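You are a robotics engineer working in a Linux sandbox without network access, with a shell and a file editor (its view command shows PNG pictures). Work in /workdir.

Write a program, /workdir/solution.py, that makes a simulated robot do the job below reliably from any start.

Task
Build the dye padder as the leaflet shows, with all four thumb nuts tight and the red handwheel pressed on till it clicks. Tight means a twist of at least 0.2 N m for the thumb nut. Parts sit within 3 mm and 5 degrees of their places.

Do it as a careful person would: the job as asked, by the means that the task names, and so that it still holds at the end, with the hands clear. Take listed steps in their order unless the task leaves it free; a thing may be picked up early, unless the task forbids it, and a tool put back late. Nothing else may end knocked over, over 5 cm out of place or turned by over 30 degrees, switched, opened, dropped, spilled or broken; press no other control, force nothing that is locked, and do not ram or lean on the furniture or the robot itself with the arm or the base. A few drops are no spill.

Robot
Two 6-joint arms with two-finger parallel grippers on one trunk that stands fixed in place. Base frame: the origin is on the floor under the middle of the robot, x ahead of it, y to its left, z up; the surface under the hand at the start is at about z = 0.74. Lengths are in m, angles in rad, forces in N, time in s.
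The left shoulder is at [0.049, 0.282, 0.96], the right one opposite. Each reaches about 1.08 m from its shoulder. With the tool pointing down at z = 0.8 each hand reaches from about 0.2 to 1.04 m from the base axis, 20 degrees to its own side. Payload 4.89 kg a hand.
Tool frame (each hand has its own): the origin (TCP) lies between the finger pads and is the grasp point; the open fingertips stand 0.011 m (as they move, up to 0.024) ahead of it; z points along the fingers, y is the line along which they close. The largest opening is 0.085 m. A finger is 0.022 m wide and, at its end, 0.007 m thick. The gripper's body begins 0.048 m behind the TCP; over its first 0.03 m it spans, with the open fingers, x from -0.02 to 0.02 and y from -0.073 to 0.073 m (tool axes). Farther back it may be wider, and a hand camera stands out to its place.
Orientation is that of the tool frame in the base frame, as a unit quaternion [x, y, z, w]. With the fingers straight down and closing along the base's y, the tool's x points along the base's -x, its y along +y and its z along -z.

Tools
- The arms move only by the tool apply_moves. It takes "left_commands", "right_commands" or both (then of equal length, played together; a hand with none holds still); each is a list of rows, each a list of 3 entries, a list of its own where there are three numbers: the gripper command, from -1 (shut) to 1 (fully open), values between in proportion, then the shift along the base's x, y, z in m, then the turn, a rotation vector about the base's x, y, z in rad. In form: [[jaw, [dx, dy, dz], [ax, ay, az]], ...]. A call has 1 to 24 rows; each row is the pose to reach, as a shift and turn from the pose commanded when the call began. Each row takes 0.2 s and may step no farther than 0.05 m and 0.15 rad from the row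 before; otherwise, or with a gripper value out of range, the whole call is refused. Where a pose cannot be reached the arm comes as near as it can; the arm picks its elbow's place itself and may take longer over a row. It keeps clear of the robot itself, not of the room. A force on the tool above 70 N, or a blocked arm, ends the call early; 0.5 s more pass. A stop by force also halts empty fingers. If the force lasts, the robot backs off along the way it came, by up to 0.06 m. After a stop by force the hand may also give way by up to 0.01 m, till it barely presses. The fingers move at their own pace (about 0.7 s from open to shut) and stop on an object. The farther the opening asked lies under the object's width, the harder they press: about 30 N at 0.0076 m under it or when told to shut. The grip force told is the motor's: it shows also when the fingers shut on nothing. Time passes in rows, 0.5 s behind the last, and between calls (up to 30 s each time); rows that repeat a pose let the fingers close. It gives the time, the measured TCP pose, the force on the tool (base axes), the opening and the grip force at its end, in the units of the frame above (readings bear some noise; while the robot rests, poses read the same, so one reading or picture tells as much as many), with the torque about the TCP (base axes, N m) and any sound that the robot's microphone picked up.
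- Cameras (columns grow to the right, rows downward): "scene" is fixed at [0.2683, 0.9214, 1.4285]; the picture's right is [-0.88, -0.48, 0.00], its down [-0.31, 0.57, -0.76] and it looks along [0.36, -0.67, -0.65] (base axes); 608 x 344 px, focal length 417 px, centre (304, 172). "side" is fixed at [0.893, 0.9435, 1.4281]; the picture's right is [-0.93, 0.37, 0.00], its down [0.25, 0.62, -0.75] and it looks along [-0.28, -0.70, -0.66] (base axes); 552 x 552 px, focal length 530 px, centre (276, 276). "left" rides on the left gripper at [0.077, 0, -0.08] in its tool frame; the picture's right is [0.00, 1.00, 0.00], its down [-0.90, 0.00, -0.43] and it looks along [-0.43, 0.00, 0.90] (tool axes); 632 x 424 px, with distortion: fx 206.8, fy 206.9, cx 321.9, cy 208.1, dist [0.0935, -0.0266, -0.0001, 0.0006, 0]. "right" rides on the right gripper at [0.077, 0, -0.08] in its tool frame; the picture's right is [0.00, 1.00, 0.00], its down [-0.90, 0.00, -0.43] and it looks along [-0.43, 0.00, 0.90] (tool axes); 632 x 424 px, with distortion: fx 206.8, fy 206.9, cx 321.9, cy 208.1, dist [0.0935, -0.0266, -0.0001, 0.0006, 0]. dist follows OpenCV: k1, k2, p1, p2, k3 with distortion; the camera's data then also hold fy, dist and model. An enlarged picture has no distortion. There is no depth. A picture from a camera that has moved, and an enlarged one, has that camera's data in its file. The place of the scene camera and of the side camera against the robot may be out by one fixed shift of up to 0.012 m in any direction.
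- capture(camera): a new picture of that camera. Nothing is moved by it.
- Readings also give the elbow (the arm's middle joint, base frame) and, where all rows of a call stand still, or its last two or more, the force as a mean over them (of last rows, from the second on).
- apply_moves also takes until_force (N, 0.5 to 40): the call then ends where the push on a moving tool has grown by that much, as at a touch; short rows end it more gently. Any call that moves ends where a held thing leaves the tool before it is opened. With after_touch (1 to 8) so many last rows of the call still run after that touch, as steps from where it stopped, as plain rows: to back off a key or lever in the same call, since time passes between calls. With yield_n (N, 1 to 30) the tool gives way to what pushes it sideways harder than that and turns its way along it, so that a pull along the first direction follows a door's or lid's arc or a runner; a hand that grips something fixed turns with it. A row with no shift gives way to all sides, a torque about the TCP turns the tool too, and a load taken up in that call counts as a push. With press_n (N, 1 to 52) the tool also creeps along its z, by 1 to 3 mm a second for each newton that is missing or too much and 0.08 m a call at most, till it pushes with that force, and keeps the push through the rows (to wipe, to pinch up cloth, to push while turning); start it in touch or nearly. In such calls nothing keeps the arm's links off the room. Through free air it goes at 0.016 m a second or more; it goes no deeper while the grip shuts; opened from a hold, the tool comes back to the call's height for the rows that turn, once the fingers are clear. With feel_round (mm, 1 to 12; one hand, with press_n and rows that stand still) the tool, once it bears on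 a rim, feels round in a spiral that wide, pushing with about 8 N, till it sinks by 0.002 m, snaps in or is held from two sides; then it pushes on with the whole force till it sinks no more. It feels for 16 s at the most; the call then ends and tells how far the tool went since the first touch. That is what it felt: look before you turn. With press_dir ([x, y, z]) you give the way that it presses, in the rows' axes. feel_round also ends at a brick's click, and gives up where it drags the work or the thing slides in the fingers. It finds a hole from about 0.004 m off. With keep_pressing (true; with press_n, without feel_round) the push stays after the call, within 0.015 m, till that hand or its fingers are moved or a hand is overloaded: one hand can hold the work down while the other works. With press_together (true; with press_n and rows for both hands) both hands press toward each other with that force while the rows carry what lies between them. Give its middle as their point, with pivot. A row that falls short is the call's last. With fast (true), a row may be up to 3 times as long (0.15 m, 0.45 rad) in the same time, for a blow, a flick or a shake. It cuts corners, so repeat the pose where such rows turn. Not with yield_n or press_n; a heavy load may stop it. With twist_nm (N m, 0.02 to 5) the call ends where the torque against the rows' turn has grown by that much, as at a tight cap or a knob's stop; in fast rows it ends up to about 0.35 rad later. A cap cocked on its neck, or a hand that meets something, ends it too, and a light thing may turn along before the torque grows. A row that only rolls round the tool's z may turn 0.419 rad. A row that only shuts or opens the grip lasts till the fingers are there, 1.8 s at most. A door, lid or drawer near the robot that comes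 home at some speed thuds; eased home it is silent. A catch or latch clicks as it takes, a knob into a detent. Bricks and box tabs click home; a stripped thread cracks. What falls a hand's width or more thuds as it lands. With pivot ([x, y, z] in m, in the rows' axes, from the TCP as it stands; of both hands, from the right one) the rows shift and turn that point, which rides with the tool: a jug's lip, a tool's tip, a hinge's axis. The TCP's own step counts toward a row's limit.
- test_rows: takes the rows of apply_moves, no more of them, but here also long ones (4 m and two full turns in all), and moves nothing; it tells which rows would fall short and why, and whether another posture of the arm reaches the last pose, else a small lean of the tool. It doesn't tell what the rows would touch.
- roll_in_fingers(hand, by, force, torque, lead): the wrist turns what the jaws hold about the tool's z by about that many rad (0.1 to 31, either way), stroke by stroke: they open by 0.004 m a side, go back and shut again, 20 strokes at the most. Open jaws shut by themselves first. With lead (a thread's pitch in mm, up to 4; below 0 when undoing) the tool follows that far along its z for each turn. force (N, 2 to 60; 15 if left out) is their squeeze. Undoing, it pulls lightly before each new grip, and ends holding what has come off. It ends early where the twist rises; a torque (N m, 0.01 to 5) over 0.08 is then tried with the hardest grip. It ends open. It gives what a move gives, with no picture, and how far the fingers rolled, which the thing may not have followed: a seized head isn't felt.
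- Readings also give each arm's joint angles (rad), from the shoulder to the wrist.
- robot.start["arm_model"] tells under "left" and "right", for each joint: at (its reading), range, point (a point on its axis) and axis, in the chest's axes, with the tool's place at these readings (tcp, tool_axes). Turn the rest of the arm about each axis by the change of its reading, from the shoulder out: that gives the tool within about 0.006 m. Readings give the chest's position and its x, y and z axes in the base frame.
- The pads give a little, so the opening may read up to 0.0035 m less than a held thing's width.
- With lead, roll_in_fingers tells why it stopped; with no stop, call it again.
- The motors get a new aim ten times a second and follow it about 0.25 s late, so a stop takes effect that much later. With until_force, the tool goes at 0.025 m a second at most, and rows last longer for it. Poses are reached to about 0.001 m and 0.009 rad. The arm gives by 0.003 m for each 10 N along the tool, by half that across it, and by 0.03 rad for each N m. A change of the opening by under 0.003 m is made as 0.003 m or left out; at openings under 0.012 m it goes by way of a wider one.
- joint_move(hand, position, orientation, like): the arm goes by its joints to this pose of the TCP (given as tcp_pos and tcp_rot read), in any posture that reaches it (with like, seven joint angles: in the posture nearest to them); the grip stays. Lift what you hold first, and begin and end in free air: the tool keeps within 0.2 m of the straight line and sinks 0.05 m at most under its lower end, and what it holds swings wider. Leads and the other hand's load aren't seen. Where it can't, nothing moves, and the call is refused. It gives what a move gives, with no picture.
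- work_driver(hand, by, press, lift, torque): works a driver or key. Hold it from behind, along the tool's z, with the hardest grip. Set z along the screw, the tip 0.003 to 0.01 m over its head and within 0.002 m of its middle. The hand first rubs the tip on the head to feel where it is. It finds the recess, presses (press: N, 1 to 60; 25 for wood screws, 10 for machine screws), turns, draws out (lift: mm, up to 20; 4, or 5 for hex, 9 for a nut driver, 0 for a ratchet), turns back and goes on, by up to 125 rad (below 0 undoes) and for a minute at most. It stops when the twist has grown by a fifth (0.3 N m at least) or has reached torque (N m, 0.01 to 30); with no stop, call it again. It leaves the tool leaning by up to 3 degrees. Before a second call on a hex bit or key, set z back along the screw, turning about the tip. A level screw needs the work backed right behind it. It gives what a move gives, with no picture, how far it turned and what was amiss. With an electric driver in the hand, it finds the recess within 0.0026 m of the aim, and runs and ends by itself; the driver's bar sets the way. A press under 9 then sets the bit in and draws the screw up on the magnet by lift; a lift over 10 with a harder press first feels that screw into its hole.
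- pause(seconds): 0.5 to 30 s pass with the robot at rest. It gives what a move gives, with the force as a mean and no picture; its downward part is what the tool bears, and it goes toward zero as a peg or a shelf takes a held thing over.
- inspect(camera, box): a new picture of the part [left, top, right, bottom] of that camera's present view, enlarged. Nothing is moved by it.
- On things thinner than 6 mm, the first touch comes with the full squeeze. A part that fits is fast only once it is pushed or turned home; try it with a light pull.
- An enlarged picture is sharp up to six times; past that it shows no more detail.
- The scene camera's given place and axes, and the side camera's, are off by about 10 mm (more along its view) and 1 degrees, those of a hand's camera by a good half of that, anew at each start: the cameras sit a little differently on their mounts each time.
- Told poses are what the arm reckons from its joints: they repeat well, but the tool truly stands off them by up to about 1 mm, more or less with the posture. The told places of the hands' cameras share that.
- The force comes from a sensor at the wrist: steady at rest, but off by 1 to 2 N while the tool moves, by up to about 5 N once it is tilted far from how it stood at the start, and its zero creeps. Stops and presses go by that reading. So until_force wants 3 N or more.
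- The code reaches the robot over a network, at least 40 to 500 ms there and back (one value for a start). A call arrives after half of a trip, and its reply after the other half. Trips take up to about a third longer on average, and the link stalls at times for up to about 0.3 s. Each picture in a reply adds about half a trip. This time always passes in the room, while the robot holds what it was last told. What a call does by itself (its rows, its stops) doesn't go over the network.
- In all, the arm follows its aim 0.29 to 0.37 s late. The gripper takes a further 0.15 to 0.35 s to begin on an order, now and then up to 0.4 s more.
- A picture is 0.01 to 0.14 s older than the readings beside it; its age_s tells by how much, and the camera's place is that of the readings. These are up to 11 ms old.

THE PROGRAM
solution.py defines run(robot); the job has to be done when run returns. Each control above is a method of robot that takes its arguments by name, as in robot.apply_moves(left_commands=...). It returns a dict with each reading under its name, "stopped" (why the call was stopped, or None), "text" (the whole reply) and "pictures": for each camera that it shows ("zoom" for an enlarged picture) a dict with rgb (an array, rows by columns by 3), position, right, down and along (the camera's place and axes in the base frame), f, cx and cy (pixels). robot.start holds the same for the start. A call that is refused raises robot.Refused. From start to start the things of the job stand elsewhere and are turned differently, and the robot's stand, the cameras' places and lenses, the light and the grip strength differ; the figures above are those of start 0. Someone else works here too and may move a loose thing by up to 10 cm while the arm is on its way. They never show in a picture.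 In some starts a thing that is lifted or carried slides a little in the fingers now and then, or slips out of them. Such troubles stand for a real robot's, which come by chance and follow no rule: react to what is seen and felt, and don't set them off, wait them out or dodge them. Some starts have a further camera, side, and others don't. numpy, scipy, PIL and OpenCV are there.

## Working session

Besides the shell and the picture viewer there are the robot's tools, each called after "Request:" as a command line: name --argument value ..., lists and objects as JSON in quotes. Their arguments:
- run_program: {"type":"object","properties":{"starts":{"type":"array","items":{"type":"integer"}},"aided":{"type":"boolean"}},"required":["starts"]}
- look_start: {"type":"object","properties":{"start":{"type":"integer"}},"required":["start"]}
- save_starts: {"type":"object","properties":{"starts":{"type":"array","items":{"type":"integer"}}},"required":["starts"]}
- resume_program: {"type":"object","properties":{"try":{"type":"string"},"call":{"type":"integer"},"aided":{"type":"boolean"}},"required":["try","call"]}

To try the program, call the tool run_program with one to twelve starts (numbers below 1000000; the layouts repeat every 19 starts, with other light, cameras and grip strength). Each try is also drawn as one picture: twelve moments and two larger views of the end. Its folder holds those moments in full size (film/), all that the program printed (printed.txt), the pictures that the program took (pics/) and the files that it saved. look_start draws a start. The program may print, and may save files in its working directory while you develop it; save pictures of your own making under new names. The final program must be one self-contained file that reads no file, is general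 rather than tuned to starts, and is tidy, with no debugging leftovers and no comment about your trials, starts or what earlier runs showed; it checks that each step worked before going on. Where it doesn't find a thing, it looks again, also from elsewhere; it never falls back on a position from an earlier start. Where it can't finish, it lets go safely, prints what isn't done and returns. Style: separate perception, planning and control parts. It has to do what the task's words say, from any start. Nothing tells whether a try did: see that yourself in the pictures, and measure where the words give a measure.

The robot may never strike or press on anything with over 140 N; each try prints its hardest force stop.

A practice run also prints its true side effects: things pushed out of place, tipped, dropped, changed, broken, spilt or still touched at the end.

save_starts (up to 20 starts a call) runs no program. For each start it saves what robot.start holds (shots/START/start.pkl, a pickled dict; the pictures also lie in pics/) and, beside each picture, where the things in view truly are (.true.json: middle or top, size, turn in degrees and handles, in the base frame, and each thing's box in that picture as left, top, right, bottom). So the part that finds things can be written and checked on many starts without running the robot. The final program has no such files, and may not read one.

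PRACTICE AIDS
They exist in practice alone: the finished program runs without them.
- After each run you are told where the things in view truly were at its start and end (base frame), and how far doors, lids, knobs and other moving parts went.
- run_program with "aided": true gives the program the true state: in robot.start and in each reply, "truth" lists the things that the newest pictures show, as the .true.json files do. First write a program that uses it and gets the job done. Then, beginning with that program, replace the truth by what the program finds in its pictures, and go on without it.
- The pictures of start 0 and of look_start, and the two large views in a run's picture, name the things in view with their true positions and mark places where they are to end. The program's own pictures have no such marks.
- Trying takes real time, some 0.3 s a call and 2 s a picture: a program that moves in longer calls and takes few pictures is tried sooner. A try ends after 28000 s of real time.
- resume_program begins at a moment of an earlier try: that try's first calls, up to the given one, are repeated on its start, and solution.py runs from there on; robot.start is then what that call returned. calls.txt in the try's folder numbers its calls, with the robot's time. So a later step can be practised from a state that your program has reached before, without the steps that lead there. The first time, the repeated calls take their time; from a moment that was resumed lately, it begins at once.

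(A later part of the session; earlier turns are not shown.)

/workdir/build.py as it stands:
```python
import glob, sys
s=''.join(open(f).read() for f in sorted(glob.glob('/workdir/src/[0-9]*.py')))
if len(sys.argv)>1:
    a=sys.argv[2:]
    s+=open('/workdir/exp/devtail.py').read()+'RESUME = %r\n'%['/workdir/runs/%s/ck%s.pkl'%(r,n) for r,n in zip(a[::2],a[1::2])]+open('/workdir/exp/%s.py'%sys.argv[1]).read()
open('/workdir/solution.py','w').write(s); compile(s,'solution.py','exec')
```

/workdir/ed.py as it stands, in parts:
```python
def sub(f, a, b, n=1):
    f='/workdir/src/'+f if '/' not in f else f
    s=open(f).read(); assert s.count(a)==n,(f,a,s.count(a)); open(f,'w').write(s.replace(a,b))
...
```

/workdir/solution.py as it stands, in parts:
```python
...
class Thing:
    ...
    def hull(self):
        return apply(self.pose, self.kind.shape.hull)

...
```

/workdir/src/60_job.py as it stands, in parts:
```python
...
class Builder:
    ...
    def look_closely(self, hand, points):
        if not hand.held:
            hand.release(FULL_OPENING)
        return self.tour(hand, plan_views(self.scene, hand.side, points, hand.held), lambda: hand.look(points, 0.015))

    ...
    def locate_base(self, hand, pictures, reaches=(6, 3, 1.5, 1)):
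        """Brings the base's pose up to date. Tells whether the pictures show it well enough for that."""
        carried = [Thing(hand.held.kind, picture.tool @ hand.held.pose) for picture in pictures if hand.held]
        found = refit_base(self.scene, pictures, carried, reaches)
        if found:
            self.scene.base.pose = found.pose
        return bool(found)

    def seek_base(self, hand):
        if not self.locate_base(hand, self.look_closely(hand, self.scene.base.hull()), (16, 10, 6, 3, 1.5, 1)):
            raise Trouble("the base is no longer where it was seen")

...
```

```bash
cd /workdir && cp -r src old/src_1810 && cat > e20.py <<'E'
from ed import *
sub('src/60_job.py','''        if not self.locate_base(hand, self.look_closely(hand, self.scene.base.hull()), (16, 10, 6, 3, 1.5, 1)):
''','''        pictures = self.look_closely(hand, self.scene.base.hull())
        if not self.locate_base(hand, pictures, (20, 16, 16, 10, 10, 6, 6, 3, 1.5, 1)):
''')
E
cat ed.py; python e20.py; python build.py; wc solution.py; sed -n 1,420p solution.py
```

```text
def sub(f, a, b, n=1):
    f='/workdir/src/'+f if '/' not in f else f
    s=open(f).read(); assert s.count(a)==n,(f,a,s.count(a)); open(f,'w').write(s.replace(a,b))
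def cut(f, a, b, new):
    f='/workdir/src/'+f if '/' not in f else f
    s=open(f).read(); i=s.index(a); j=s.index(b,i) if b else len(s); open(f,'w').write(s[:i]+new+s[j:])
  2028  12434 101311 solution.py
"""Builds the dye padder of the leaflet with a two-armed robot.

Parts of this file: geometry, models of the things, perception, planning, control, the job.
Lengths are in m, angles in rad, forces in N. A pose is a 4 x 4 matrix in the robot's base frame.
"""
import contextlib
import copy
import functools
import itertools
from typing import NamedTuple

import cv2
import numpy as np
from scipy import fft, ndimage
from scipy.optimize import least_squares
from scipy.spatial.transform import Rotation

MM = 0.001
TABLE_Z = 0.74
EX, EY, EZ = np.eye(3)


class Trouble(Exception):
    """A step did not work out."""


class OutOfReach(Trouble):
    """The arm does not get to a pose."""


def first(results):
    return next(filter(None, results), None)


# ---------------------------------------------------------------------------------------------
# Geometry
# ---------------------------------------------------------------------------------------------

DOWN = np.diag([-1.0, 1.0, -1.0])


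def unit(v):
    v = np.asarray(v, float)
    return v / np.maximum(np.linalg.norm(v, axis=-1, keepdims=True), 1e-12)


def dot(a, b):
    return np.sum(a * b, axis=-1)


def wrap(angle):
    return (angle + np.pi) % (2 * np.pi) - np.pi


def rot(vector):
    return cv2.Rodrigues(np.asarray(vector, float))[0]


def rotvec(matrix):
    return Rotation.from_matrix(matrix[:3, :3]).as_rotvec()


def pose(position=(0, 0, 0), axes=None):
    T = np.eye(4)
    T[:3, 3] = position
    if axes is not None:
        T[:3, :3] = axes
    return T


def inverse(T):
    return pose(-T[:3, :3].T @ T[:3, 3], T[:3, :3].T)


def apply(T, points):
    return np.asarray(points, float) @ T[:3, :3].T + T[:3, 3]


def shifted(T, shift):
    return pose(T[:3, 3] + shift, T[:3, :3])


def nudged(T, step):
    """T shifted by step[:3] and turned about its own origin by step[3:], both in the base's axes."""
    return pose(T[:3, 3] + step[:3], rot(step[3:]) @ T[:3, :3])


def difference(A, B):
    """The step that nudges A to B."""
    return np.r_[B[:3, 3] - A[:3, 3], rotvec(B[:3, :3] @ A[:3, :3].T)]


def nearest(poses, T):
    """The index of the pose that is nearest to T."""
    return int(np.argmin([np.linalg.norm(difference(T, other) * [3, 3, 3, 1, 1, 1]) for other in poses]))


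def angle_between(a, b):
    return np.arctan2(np.linalg.norm(np.cross(a, b)), np.dot(a, b))


def turn_onto(a, b):
    """The rotation vector of the shortest turn from direction a to direction b."""
    axis = np.cross(a, b)
    if np.linalg.norm(axis) < 1e-9 and np.dot(a, b) < 0:
        axis = np.cross(a, EX if abs(a[0]) < 0.9 else EY)
    return unit(axis) * angle_between(a, b)


def heading(v):
    return np.arctan2(v[1], v[0])


def level(angle):
    return np.array([np.cos(angle), np.sin(angle), 0.0])


def tool_pose(position, yaw=0.0, lean=(0, 0, 0)):
    """The tool pointing down, turned by yaw and then leant by a rotation vector."""
    return pose(position, rot(lean) @ rot(yaw * EZ) @ DOWN)


def lean_and_yaw(T):
    lean = turn_onto(-EZ, T[:3, 2])
    return lean, heading(rot(-lean) @ -T[:3, 0])


# ---------------------------------------------------------------------------------------------
# Models: shapes and things
# ---------------------------------------------------------------------------------------------

def box(x, y, z):
    """A box between the given bounds, in mm."""
    bounds = np.sort([x, y, z], axis=1) * MM
    return np.r_[bounds.mean(1), np.ptp(bounds, axis=1) / 2, 0]


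def rod(radius, z, x=0, y=0):
    """A cylinder along z between the given heights, in mm."""
    return np.r_[np.array([x, y, np.mean(z), radius, radius, np.ptp(z) / 2]) * MM, 1]


class Solids:
    """A union of boxes and cylinders that lie along the axes of one frame."""

    def __init__(self, solids):
        solids = np.reshape(solids, (-1, 7))
        self.centres, self.halves, self.round = solids[:, :3], solids[:, 3:6], solids[:, 6] > 0

    def distance(self, points):
        nearest = np.full(points.shape[:-1], np.inf)
        for centre, half, is_round in zip(self.centres, self.halves, self.round):
            x, y, z = (np.abs(points[..., k] - centre[k]) for k in range(3))
            out = [np.hypot(x, y) - half[0], z - half[2]] if is_round else [x - half[0], y - half[1], z - half[2]]
            inside = np.minimum(np.max(out, axis=0), 0)
            nearest = np.minimum(nearest, np.sqrt(sum(np.maximum(d, 0) ** 2 for d in out)) + inside)
        return nearest

    def hides(self, points, eye, grow):
        """Which points cannot be seen from eye when all solids are grown by that much."""
        start, way, half = points[:, None] - self.centres, (eye - points)[:, None] + 1e-9, self.halves + grow
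        first, second = (-half - start) / way, (half - start) / way
        enter, leave = np.minimum(first, second).max(-1), np.maximum(first, second).min(-1)
        a, b = (way[..., :2] ** 2).sum(-1), (start * way)[..., :2].sum(-1)
        root = np.sqrt(np.maximum(b * b - a * ((start[..., :2] ** 2).sum(-1) - half[:, 0] ** 2), 0))
        enter = np.where(self.round, np.maximum(enter, (-b - root) / a), enter)
        leave = np.where(self.round, np.minimum(leave, (-b + root) / a), leave)
        return np.any((leave > enter) & (leave > 0) & (enter < 1), axis=1)

    def edges(self, spacing):
        """Points on all edges, each with the normals of the two faces that meet there."""
        rows = []
        for centre, half, is_round in zip(self.centres, self.halves, self.round):
            if is_round:
                for angle in np.linspace(0, 2 * np.pi, max(12, int(2 * np.pi * half[0] / spacing)), endpoint=False):
                    rows += [(centre + half * (level(angle) + end), level(angle), end) for end in (EZ, -EZ)]
                continue
            for (along, a, b), i, j in itertools.product(((EX, EY, EZ), (EY, EZ, EX), (EZ, EX, EY)), (-1, 1), (-1, 1)):
                rows += [(centre + half * (t * along + i * a + j * b), i * a, j * b)
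                         for t in spread(2 * half @ along, spacing)]
        return np.reshape(rows, (-1, 3, 3))


def spread(length, spacing):
    """Evenly spread places between -1 and 1, about spacing apart on that length."""
    count = max(1, round(length / spacing))
    return (2 * np.arange(count) + 1) / count - 1


class Shape(Solids):
    """Solids with holes, and the lines by which they show in a picture. Bare solids lack the thing's colour."""

    def __init__(self, solids, holes=(), spacing=3, chamfer=0.0, bare=()):
        super().__init__([*solids, *bare])
        self.holes, self.bare, self.chamfer = Solids(holes), Solids(bare), chamfer * MM
        low, high = (self.centres - self.halves).min(0), (self.centres + self.halves).max(0)
        self.middle, self.half = (low + high) / 2, (high - low) / 2
        self.corners = np.array(list(itertools.product(*zip(low, high))))
        self.radius = np.linalg.norm(self.corners, axis=1).max()
        edges = np.concatenate([self.edges(spacing * MM), self.holes.edges(spacing * MM) * [[1], [-1], [1]]])
        filled = sum(self.contains(edges[:, 0] + 0.2 * MM * (i * edges[:, 1] + j * edges[:, 2])).astype(int)
                     for i in (-1, 1) for j in (-1, 1))
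        self.hull = edges[filled == 1, 0]
        self.lines, self.convex = edges[filled % 2 == 1], filled[filled % 2 == 1] == 1
        self.cores = np.reshape([(*(centre + t * half[2] * EZ), half[0])
                                 for centre, half in zip(self.centres[self.round], self.halves[self.round])
                                 for t in spread(2 * half[2], spacing * MM)], (-1, 4))

    def contains(self, points):
        return (self.distance(points) < 0) & (self.holes.distance(points) > 0)

    def is_coloured(self, points):
        return self.bare.distance(points) > MM

    def outline(self, eye):
        """The edge points seen from eye, the ways across the edges, and which of them part the thing from behind."""
        points, first, second = self.lines.transpose(1, 0, 2)
        sight = unit(eye - points)
        along = np.cross(first, second)
        across = unit(np.cross(along, sight))
        across *= np.where(dot(across, first + second) < 0, -1, 1)[:, None]
        facing = np.stack([dot(first, sight), dot(second, sight)])
        border = self.convex & (facing.min(0) < 0)
        bulge = border * np.abs(dot(across, first - second))
        points = points + (self.convex * self.chamfer / 2)[:, None] * (bulge[:, None] * across - first - second)
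        usable = (facing.max(0) > 0.1) & (np.abs(dot(along, sight)) < 0.95)
        rows = [(points[usable], across[usable], border[usable])]

        towards = (eye - self.cores[:, :3]) * [1, 1, 0]
        share = np.minimum(self.cores[:, 3] / (np.linalg.norm(towards, axis=1) + 1e-9), 1)[:, None]
        usable = np.abs(unit(eye - self.cores[:, :3])[:, 2]) < 0.97
        for side in (-1, 1):
            across = share * unit(towards) + side * np.sqrt(1 - share ** 2) * np.cross(EZ, unit(towards))
            rows.append(((self.cores[:, :3] + self.cores[:, 3:] * across)[usable], across[usable], usable[usable]))
        points, across, border = (np.concatenate(column) for column in zip(*rows))
        seen = ~self.hides(points, eye, -0.2 * MM - self.chamfer)
        return points[seen], across[seen], border[seen]


# Leeways: how far a fit may shift a thing along three axes and turn it about them.
FREE = np.array([0.05, 0.05, 0.05, 1, 1, 1])
FLAT = np.array([0.05, 0.05, 0.0003, 0.001, 0.001, 1])
IN_HAND = np.array([0.01, 0.001, 0.01, 0.03, 0.5, 0.03])
HELD_FAST = np.array([0.0002, 0.0005, 0.0002, 0.01, 0.01, 0.01])
HELD_LIGHTLY = np.array([0.0006, 0.0005, 0.0006, 0.01, 0.05, 0.01])
SNUG = np.array([0.002, 0.002, 0.001, 0.005, 0.005, 0.005])
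PINNED = np.array([0.05, 0.05, 1e-5, 1e-4, 1e-4, 1])


class Kind:
    """One sort of thing.

    rests are the ways it can lie, alike the axes of half turns that leave it the same, and pinches its pairs of
    faces for the fingers, each as a box between them and the axis across it. A round thing's axis is its z.
    """

    def __init__(self, name, shape, rests=(), colour=None, alike=(), is_round=False, pinches=(), leeway=FREE):
        self.name, self.shape, self.rests, self.colour, self.is_round = name, shape, rests, colour, is_round
        self.pinches, self.leeway = pinches, leeway
        self.alike = [np.eye(4)] + [pose(axes=rot(np.pi * axis)) for axis in alike]


class Thing:
    """A thing at a pose.

    A fit adds how well it matched the pictures, in all and across its weakest way, and which part of it was seen.
    """

    def __init__(self, kind, place):
        self.kind, self.pose, self.score, self.weakest, self.seen = kind, place, 0.0, 0.0, 0.0

    @property
    def position(self):
        return self.pose[:3, 3]

    def middle(self):
        return apply(self.pose, self.kind.shape.middle)

    def hull(self):
        return apply(self.pose, self.kind.shape.hull)

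    def is_near(self, point, distance):
        return np.linalg.norm(point - self.position) < distance + self.kind.shape.radius

    def distance(self, points):
        return self.kind.shape.distance(apply(inverse(self.pose), points))

    def gap(self, other, enough):
        """The distance between two things, up to enough; below zero where they overlap."""
        if other.is_near(self.position, self.kind.shape.radius + enough):
            for a, b in ((self, other), (other, self)):
                points = apply(inverse(a.pose) @ b.pose, b.kind.shape.hull)
                near = points[np.all(np.abs(points - a.kind.shape.middle) < a.kind.shape.half + enough, axis=1)]
                if len(near):
                    enough = min(enough, a.kind.shape.distance(near).min())
        return enough

    def misfit(self, place):
        """How far and by what angle the thing is off a pose, counting poses that look the same as one."""
        angles = [angle_between(T[:3, 2], place[:3, 2]) if self.kind.is_round
                  else np.linalg.norm(difference(T, place)[3:]) for T in self.pose @ self.kind.alike]
        return np.linalg.norm(self.position - place[:3, 3]), min(angles)


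# ---------------------------------------------------------------------------------------------
# Models: the robot
# ---------------------------------------------------------------------------------------------

SIDES = {"left": 1, "right": -1}
FULL_OPENING = 0.0853
CAMERA_MOUNT = pose([0.077, 0, -0.08], np.array([[0, 1, 0], [-0.9026, 0, -0.4305], [-0.4305, 0, 0.9026]]).T)
CAMERA_TIP = np.array([0.1, 0, -0.1])
SIGHT = unit(0.02 * EZ - CAMERA_MOUNT[:3, 3])


def tip_ahead(opening):
    """How far the fingertips stand ahead of the TCP."""
    return np.sqrt(0.0575 ** 2 - (0.037 - (FULL_OPENING - opening) / 2) ** 2) - 0.033


def finger_solids(opening):
    """The boxes that make up both fingers and their links, in the tool's frame."""
    half, tip = opening / 2 / MM, tip_ahead(opening) / MM
    solids = [((-11, 11), (half, half + 7), (tip - 38, tip)), ((-11, 11), (half + 6, half + 13), (tip - 42, tip - 7)),
              ((-15, 15), (half + 1, half + 14), (tip - 52, tip - 38))]
    links = [(19.5, (half + 7.5, tip - 45), (13, -77)), (13, (half + 12, tip - 47), (half + 25, tip - 51)),
             (13, (half + 25, tip - 51), (55 + half / 5, -64 - half / 2))]
    for width, start, end in links:
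        solids += [((-width, width), (y - 6, y + 6), (z - 6, z + 6)) for y, z in np.linspace(start, end, 4)]
    return [box(x, np.multiply(side, y), z) for x, y, z in solids for side in (-1, 1)]


@functools.cache
def gripper_kind(millimetres, whole):
    body = [box((-20, 20), (-24, 24), (-84, -48)), box((-20, 20), (-50, 50), (-102, -70)), rod(40, (-200, -100)),
            box((-55, 0), (-18, 18), (-121, -84)), box((20, 70), (-14, 14), (-126, -98)),
            box((62, 101), (-14, 14), (-117, -83))]
    return Kind("gripper", Shape(finger_solids(millimetres * MM) + (body if whole else []), spacing=6))


def gripper(tool, opening, whole=True):
    """The gripper with its camera, or its fingers alone, as a thing."""
    return Thing(gripper_kind(round(opening / MM), whole), tool)


def arm_root(side):
    return np.array([0.06, 0.42 * side, 0.96])


class Arm:
    """How an arm stands, elbow up, with its tool at a pose. spare is how far it is from the limits of its reach."""

    def __init__(self, side, tool):
        root, wrist = arm_root(side), tool[:3, 3] - 0.242 * tool[:3, 2]
        radius = np.linalg.norm((wrist - root)[:2])
        self.heading = heading(wrist - root) + side * np.arcsin(min(1.0, 0.134 / radius))
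        left = level(self.heading + np.pi / 2)
        outward = np.cross(tool[:3, 2], left)
        knuckle = wrist - 0.1 * unit(outward)
        self.span = np.hypot((knuckle - root) @ level(self.heading), knuckle[2] - root[2])
        self.roll = np.arctan2(np.cross(outward, tool[:3, 0]) @ tool[:3, 2], -outward @ tool[:3, 0])
        self.joints = np.array([wrist, knuckle, knuckle + 0.13 * side * left])
        ahead = min(x - max(0.6 * (-side * y - 0.05), least * (side * y < 0))
                    for (x, y, _), least in ((wrist, 0.06), (tool[:3, 3], 0)))
        to_other_shoulder = np.linalg.norm(apply(tool, CAMERA_TIP)[:2] - (0.19, -0.37 * side))
        self.spare = min(self.span - 0.22, 0.81 - self.span, (2.9 - abs(self.roll)) / 5, radius - 0.22,
                         (np.linalg.norm(outward) - 0.4) / 5, ahead - 0.2, to_other_shoulder - 0.115)


# ---------------------------------------------------------------------------------------------
# Models: the padder's parts
# ---------------------------------------------------------------------------------------------

UPRIGHT, ON_SIDE, ON_END, UPSIDE_DOWN = np.eye(3), rot(np.pi / 2 * EY), rot(np.pi / 2 * EX), rot(np.pi * EY)
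POST_X, POST_GAP, ROLLER_Y, POST_TOP, PLATE = 85, 28, 17.5, 140, 12
POSTS = [(x, ROLLER_Y + y) for x in (-POST_X, POST_X) for y in (-POST_GAP, POST_GAP)]
TROUGH_Y, SEAT_Y = -6.5, -29.7
PITCH, TRAY_HEIGHT = 1.25 * MM, 8 * MM


def block_kind(name, colour, height, notch_below, notch_above):
    top, side = height / 2, (-9.9, 9.9)
    shape = Shape([box(side, (-39.85, -5.5), (-top, top)), box(side, (5.5, 39.85), (-top, top)),
                   box(side, (-6, 6), (5.1 * notch_below - top, top - 5.1 * notch_above))],
                  [rod(4.6, (-top, top), y=y) for y in (-POST_GAP, POST_GAP)], chamfer=0.5)
    even = notch_below == notch_above
    return Kind(name, shape, [UPRIGHT, ON_SIDE, ON_END] + [UPSIDE_DOWN] * (not even), colour, [EZ] + [EX, EY] * even,
                pinches=[(box((-10, 10), (-40, 40), (-top, top)), axis) for axis in range(3)])


def round_kind(name, colour, shape, rests, even, radius, length, leeway=FREE):
    """A round thing that is gripped across a part of that radius and length."""
    pinch = box((-radius / 3, radius / 3), (-radius, radius), (-length / 2, length / 2))
    return Kind(name, shape, rests, colour, [EX] * even, True, [(pinch, 1)], leeway)


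def roller_kind(colour, long_end):
    shape = Shape([rod(20, (-64, 64))], spacing=4, chamfer=0.3, bare=[rod(8, (-74, 74)), rod(5, (-97, long_end))])
    return round_kind(f"{colour} roller", colour, shape, [ON_SIDE], long_end == 97, 20, 128)


BASE = Kind("base", Shape(
    [box((-103, 103), (-77.5, 77.5), (0, PLATE))]
    + [box((-50, 50), y, (PLATE, PLATE + 3)) for y in ((53, 58), (-71, -66))]
    + [box((side * 75, side * 80), (-58, -35), (PLATE, PLATE + 3)) for side in (-1, 1)]
    + [rod(4, (PLATE, POST_TOP), x, y) for x, y in POSTS], spacing=6), [UPRIGHT], leeway=FLAT)
TRAY_PLATE = box((-135, 135), (-140, 140), (0, 8))
TRAY = Kind("tray", Shape([TRAY_PLATE], spacing=12), [UPRIGHT], alike=[EZ], leeway=FLAT)
PEG_TRAY = Kind("peg tray", Shape(
    [TRAY_PLATE, rod(4, (8, 18), -90, -100)] + [rod(3, (8, 18), -90, y) for y in (-30, 20, 70, 120)]
    + [rod(3, (8, 16), -15, y) for y in (-105, -35, 35, 105)], spacing=12), leeway=FLAT)
SADDLE_TRAY = Kind("saddle tray", Shape(
    [TRAY_PLATE] + [box((x - 13, x + 13), (y - 4, y + 4), (8, 25)) for x in (-110, -42) for y in (-85, 85)]
    + [box((x - 4, x + 4), (y - 2.5, y + 2.5), (8, 15)) for x in (20, 110) for y in (-99, -81)],
    spacing=6), leeway=FLAT)
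TROUGH = Kind("trough", Shape(
    [box((-66, 66), (-51, 51), (-12, -10)), box((-73, 73), (-58, 58), (-10.2, -7))]
    + [solid for side in (-1, 1) for solid in (
        box((-73, 73), (side * 55.2, side * 58), (-7, 12)), box((side * 70.2, side * 73), (-58, 58), (-7, 12)),
        box((side * 58, side * 70.2), (SEAT_Y - 10.5, SEAT_Y - 6.6), (-7, 9)),
```

```bash
cd /workdir && sed -n 420,640p solution.py
```

```text
        box((side * 58, side * 70.2), (SEAT_Y - 10.5, SEAT_Y - 6.6), (-7, 9)),
        box((side * 58, side * 70.2), (SEAT_Y + 6.6, SEAT_Y + 10.5), (-7, 9)),
        box((side * 58, side * 70.2), (SEAT_Y - 6.6, SEAT_Y + 6.6), (-7, -2)))], spacing=6), [UPRIGHT], "yellow",
    pinches=[(box((-40, 40), (side * 55, side * 58), (-7, 12)), 1) for side in (-1, 1)])
BAR = round_kind("dip bar", None, Shape([rod(6, (-67.7, 67.7))], spacing=4), [ON_SIDE], True, 6, 100, PINNED)
BOTTOM_BLOCK = block_kind("bottom block", "black", 36, False, True)
DOUBLE_BLOCK = block_kind("double block", "blue", 40, True, True)
CAP_BLOCK = block_kind("cap block", "green", 18, True, False)
BLACK_ROLLER = roller_kind("black", 118)
ORANGE_ROLLER = roller_kind("orange", 97)
BUFFER = round_kind("spring buffer", "yellow", Shape([rod(9, (-10, 10))], [rod(5.3, (-10, 10))], 2, 0.5),
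                    [UPRIGHT, ON_SIDE], True, 9, 20)
NUT = round_kind("thumb nut", "yellow", Shape([rod(12.7, (-4.7, 5)), rod(8.3, (-9, -4.7))], [rod(5, (-9, 5))], 2, 0.5),
                 [UPRIGHT, ON_SIDE, UPSIDE_DOWN, rot(0.8 * EY)], False, 12.8, 10)
WHEEL = round_kind("handwheel", "red",
                   Shape([rod(27.5, (-5.3, 6)), rod(11.5, (-20, -5.3))], [rod(5.2, (-20, -6))], 3, 1.0),
                   [UPRIGHT, ON_SIDE, UPSIDE_DOWN, rot(0.68 * EY)], False, 27.5, 12)


class Seat(NamedTuple):
    """A part's place in the finished padder, in the frame of its base."""
    kind: Kind
    pose: np.ndarray


def seats(kind, spots, height, axes=UPRIGHT):
    return [Seat(kind, pose(np.array([x, y, height]) * MM, axes)) for x, y in spots]


BEARINGS = [(-POST_X, ROLLER_Y), (POST_X, ROLLER_Y)]
LEAFLET = (seats(TROUGH, [(0, TROUGH_Y)], 24) + seats(BAR, [(0, TROUGH_Y + SEAT_Y)], 28, ON_SIDE)
           + seats(BOTTOM_BLOCK, BEARINGS, 30) + seats(BLACK_ROLLER, [(0, ROLLER_Y)], 48, ON_SIDE)
           + seats(DOUBLE_BLOCK, BEARINGS, 68) + seats(ORANGE_ROLLER, [(0, ROLLER_Y)], 88, ON_SIDE)
           + seats(CAP_BLOCK, BEARINGS, 97) + seats(BUFFER, POSTS, 116) + seats(NUT, POSTS, 135)
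           + seats(WHEEL, [(125, ROLLER_Y)], 48, ON_SIDE))
PARTS = list(dict.fromkeys(seat.kind for seat in LEAFLET))


# ---------------------------------------------------------------------------------------------
# Perception: pictures and the hand cameras' true mounts
# ---------------------------------------------------------------------------------------------

class Picture:
    """An enlarged, undistorted picture of a hand camera."""

    def __init__(self, data, mount, white, opening):
        self.rgb, self.white = data["rgb"], white
        self.f = data["f"]
        self.lens = np.array([[self.f, 0, data["cx"] - 0.5], [0, self.f, data["cy"] - 0.5], [0, 0, 1]])
        axes = Rotation.from_matrix(np.c_[data["right"], data["down"], data["along"]]).as_matrix()
        self.tool = pose(data["position"], axes) @ inverse(CAMERA_MOUNT)
        self.opening = opening
        self.camera = self.tool @ mount
        self.eye = self.camera[:3, 3]
        self.matrix = self.lens @ inverse(self.camera)[:3]
        self.size = self.rgb.shape[1::-1]

    def project(self, points):
        q = points @ self.matrix[:, :3].T + self.matrix[:, 3]
        return q[..., :2] / np.maximum(q[..., 2:], 1e-3)

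    def covers(self, pixels, margin=0):
        return np.all((pixels >= margin) & (pixels <= np.subtract(self.size, 1 + margin)), axis=-1)

    def rays(self, pixels):
        return unit(np.c_[pixels, np.ones(len(pixels))] @ np.linalg.inv(self.matrix[:, :3]).T)

    def colour_share(self, colour):
        tones = cv2.resize(self.rgb, None, fx=0.5, fy=0.5, interpolation=cv2.INTER_AREA) / self.white.astype(np.float32)
        return cv2.resize(colour_share(tones, colour).astype(np.float32), self.size)

    def plan_view(self, image, corner, cell, shape):
        """An image of this picture, laid on the level plane through corner: rows go along x, columns along y."""
        to_pixels = self.matrix @ np.array([[0, cell, corner[0]], [cell, 0, corner[1]], [0, 0, corner[2]], [0, 0, 1]])
        return cv2.warpPerspective(image, to_pixels, shape[::-1], flags=cv2.INTER_LINEAR | cv2.WARP_INVERSE_MAP,
                                   borderMode=cv2.BORDER_REPLICATE), \
            cv2.warpPerspective(np.ones(image.shape[:2], np.uint8), to_pixels, shape[::-1],
                                flags=cv2.INTER_NEAREST | cv2.WARP_INVERSE_MAP) > 0


def grain(image, fine, coarse):
    """The fine pattern of an image, without its shading."""
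    grey = np.log(cv2.cvtColor(image, cv2.COLOR_RGB2GRAY).astype(np.float32) + 20)
    return cv2.GaussianBlur(grey, (0, 0), fine) - cv2.GaussianBlur(grey, (0, 0), coarse)


def match_patches(first, second, half=20, reach=26):
    """Places in one plan view and the places where they are found again in another."""
    (a, a_seen), (b, b_seen) = first, second
    a_seen = ndimage.minimum_filter(a_seen, 2 * half + 9, mode="constant")
    b_seen = ndimage.minimum_filter(b_seen, 2 * half + 29, mode="constant")
    wide, pairs = half + reach, []
    for i, j in itertools.product(range(wide, len(a) - wide, 24), repeat=2):
        if not (a_seen[i, j] and b_seen[i, j]):
            continue
        likeness = cv2.matchTemplate(b[i - wide:i + wide + 1, j - wide:j + wide + 1],
                                     a[i - half:i + half + 1, j - half:j + half + 1], cv2.TM_CCOEFF_NORMED)
        _, best, _, (col, row) = cv2.minMaxLoc(likeness)
        if best < 0.45 or min(row, col) < 3 or max(row, col) > 2 * reach - 3:
            continue
        q = likeness[row - 1:row + 2, col - 1:col + 2]
        mixed = (q[2, 2] + q[0, 0] - q[0, 2] - q[2, 0]) / 4
        bend = -np.array([[q[2, 1] + q[0, 1] - 2 * best, mixed], [mixed, q[1, 2] + q[1, 0] - 2 * best]])
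        weak, strong = np.linalg.eigvalsh(bend)
        if weak > 0.25 * strong:
            rest = np.linalg.solve(bend, [(q[2, 1] - q[0, 1]) / 2, (q[1, 2] - q[1, 0]) / 2])
            pairs.append([[i, j], [i + row - reach + rest[0], j + col - reach + rest[1]]])
    return np.array(pairs, float).reshape(-1, 2, 2)


def find_mount(pictures, middle):
    """The camera's place on the tool at which the table's grain falls alike in all pictures."""
    cell, count = 0.7 * MM, 760
    corner = np.r_[middle[:2] - cell * count / 2, TABLE_Z]
    views = [p.plan_view(p.rgb, corner, cell, (count, count)) for p in pictures]
    views = [(grain(image, 1, 8), seen) for image, seen in views]
    owners, rays = [], []
    for pair in itertools.combinations(range(len(pictures)), 2):
        spots = corner + np.insert(match_patches(views[pair[0]], views[pair[1]]) * cell, 2, 0, axis=2)
        rays.append(np.stack([(spots[:, k] - pictures[n].eye) @ pictures[n].camera[:3, :3]
                              for k, n in enumerate(pair)], axis=1))
        owners += [pair] * len(spots)
    if len(owners) < 300:
        raise Trouble("a hand's camera sees too little of the table's grain")
    rays, owners = np.concatenate(rays), np.array(owners)
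    told = np.array([p.camera for p in pictures])

    def gaps(x):
        cameras = (told @ pose(x[:3], rot(x[3:6])))[owners]
        ways, eyes = np.einsum("nkij,nkj->nki", cameras[..., :3, :3], rays), cameras[..., :3, 3]
        spots = eyes + ways * (TABLE_Z + x[6] - eyes[..., 2:]) / ways[..., 2:]
        return (spots[:, 0] - spots[:, 1])[:, :2]

    x, leeway = np.zeros(7), np.r_[[0.01] * 3, [0.02] * 3, 0.001]
    for scale in np.array([8, 4, 2, 1, 0.6, 0.4, 0.4]) * MM:
        weight = 1 / (1 + (gaps(x) ** 2).sum(1, keepdims=True) / scale ** 2) / (0.004)
        x = least_squares(lambda x: np.r_[(gaps(x) * weight).ravel(), x / leeway], x, x_scale=MM, max_nfev=4).x
    if np.sum(np.linalg.norm(gaps(x), axis=1) < 0.6 * MM) < 250:
        raise Trouble("the pictures of a hand's camera do not agree")
    return inverse(pictures[0].tool) @ told[0] @ pose(x[:3], rot(x[3:6]))


# ---------------------------------------------------------------------------------------------
# Perception: fitting a shape to the edges in pictures
# ---------------------------------------------------------------------------------------------

HUES = {"yellow": (-105, -63), "orange": (-85, -25), "red": (-25, 25), "blue": (100, 160), "green": (-178, -125)}


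def score_of(thing):
    return thing.score


def ramp(value, zero, one):
    return np.clip((value - zero) / (one - zero), 0, 1)


def colour_share(tones, colour):
    """How surely each tone (the table's being white) is of that colour, from 0 to 1."""
    red, green, blue = np.moveaxis(np.log(tones + 0.02), -1, 0)
    a, b = red - green, blue - green
    if colour == "black":
        return ramp(np.maximum(green, red), np.log(0.8), np.log(0.63)) * ramp(np.hypot(a, b), 0.3, 0.2)
    hue, (low, high) = np.degrees(np.arctan2(b, a)), HUES[colour]
    return ramp(np.hypot(a, b), 0.2, 0.35) * ramp(np.minimum(hue - low, high - hue), -3, 3)


def visible_outline(picture, thing, screens):
    """The thing's outline in the base frame, without what the fingers and the screening things hide."""
    points, across, border = thing.kind.shape.outline(apply(inverse(thing.pose), picture.eye))
    points, across = apply(thing.pose, points), across @ thing.pose[:3, :3].T
    seen = np.flatnonzero(picture.covers(picture.project(points), 4))
    in_picture, starts = len(seen), points + 3 * MM * unit(picture.eye - points)
    sight = thing.position - picture.eye
    hiders = [gripper(picture.tool, picture.opening, whole=False)]
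    for other in screens:
        offset = other.position - picture.eye
        if other is not thing and np.linalg.norm(offset - np.clip(offset @ sight / (sight @ sight), 0, 1) * sight) \
                < other.kind.shape.radius + thing.kind.shape.radius:
            hiders.append(other)
    for other in hiders:
        back = inverse(other.pose)
        seen = seen[~other.kind.shape.hides(apply(back, starts[seen]), apply(back, picture.eye), 0.8 * MM)]
    return points[seen], across[seen], border[seen], in_picture


def trace_edges(picture, thing, reach, screens):
    """For each outline point: the picture's edges on a short line across it, by offset and strength."""
    points, across, border, in_picture = visible_outline(picture, thing, screens)
    if len(points) < 3:
        return None
    pixel = np.linalg.norm(points - picture.eye, axis=1).mean() / picture.f
    step = max(0.8 * pixel, reach / 7)
    along = np.cross(across, unit(points - picture.eye))
    spots = (points[:, None, None] + np.arange(-9, 10)[:, None, None] * step * across[:, None, None]
             + np.array([-1.5, 0, 1.5])[:, None] * step * along[:, None, None])
    pixels = picture.project(spots).astype(np.float32).reshape(len(points), -1, 2)
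    tones = cv2.remap(picture.rgb, pixels, None, cv2.INTER_LINEAR, borderMode=cv2.BORDER_REPLICATE)
    tones = tones.reshape(len(points), -1, 3, 3).mean(2) / picture.white
    slope = np.linalg.norm(tones[:, 2:] - tones[:, :-2], axis=2) / (tones.mean((1, 2))[:, None] + 0.25)
    before, peak, after = slope[:, :-2], slope[:, 1:-1], slope[:, 2:]
    offsets = step * (np.arange(-7, 8) + np.clip((after - before) / (4 * peak - 2 * (before + after) + 1e-9), -1, 1))
    strength = (peak >= before) * (peak > after) * np.maximum(peak - 0.02, 0) / (peak + 0.08)
    if thing.kind.colour:
        share = colour_share(tones, thing.kind.colour)
        inner, outer = share[:, :-4], share[:, 4:]
        agrees = np.where(border[:, None], inner * (1 - 0.4 * outer), 0.6 * np.maximum(inner, outer))
        coloured = thing.kind.shape.is_coloured(apply(inverse(thing.pose), points))
        strength *= 0.25 + 0.75 * np.where(coloured[:, None], agrees, 0.6)
    return points, across, offsets, strength, np.full(len(points), np.hypot(0.5 * pixel, 0.25 * MM)), [in_picture]


def fit(thing, pictures, screens=(), reaches=(6, 3, 1.5), leeway=FREE, axes=np.eye(3)):
    """The thing moved to where its outline lies on the pictures' edges, with a score from 0 to 1 for the match.

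    leeway tells how far it may shift along and turn about the given axes; reaches are in mm.
    """
    found = Thing(thing.kind, thing.pose)
    prior = np.kron(np.eye(2), axes.T) / leeway[:, None]
    for reach in np.multiply(reaches, MM):
        traces = [t for t in (trace_edges(p, found, reach, screens) for p in pictures) if t]
```

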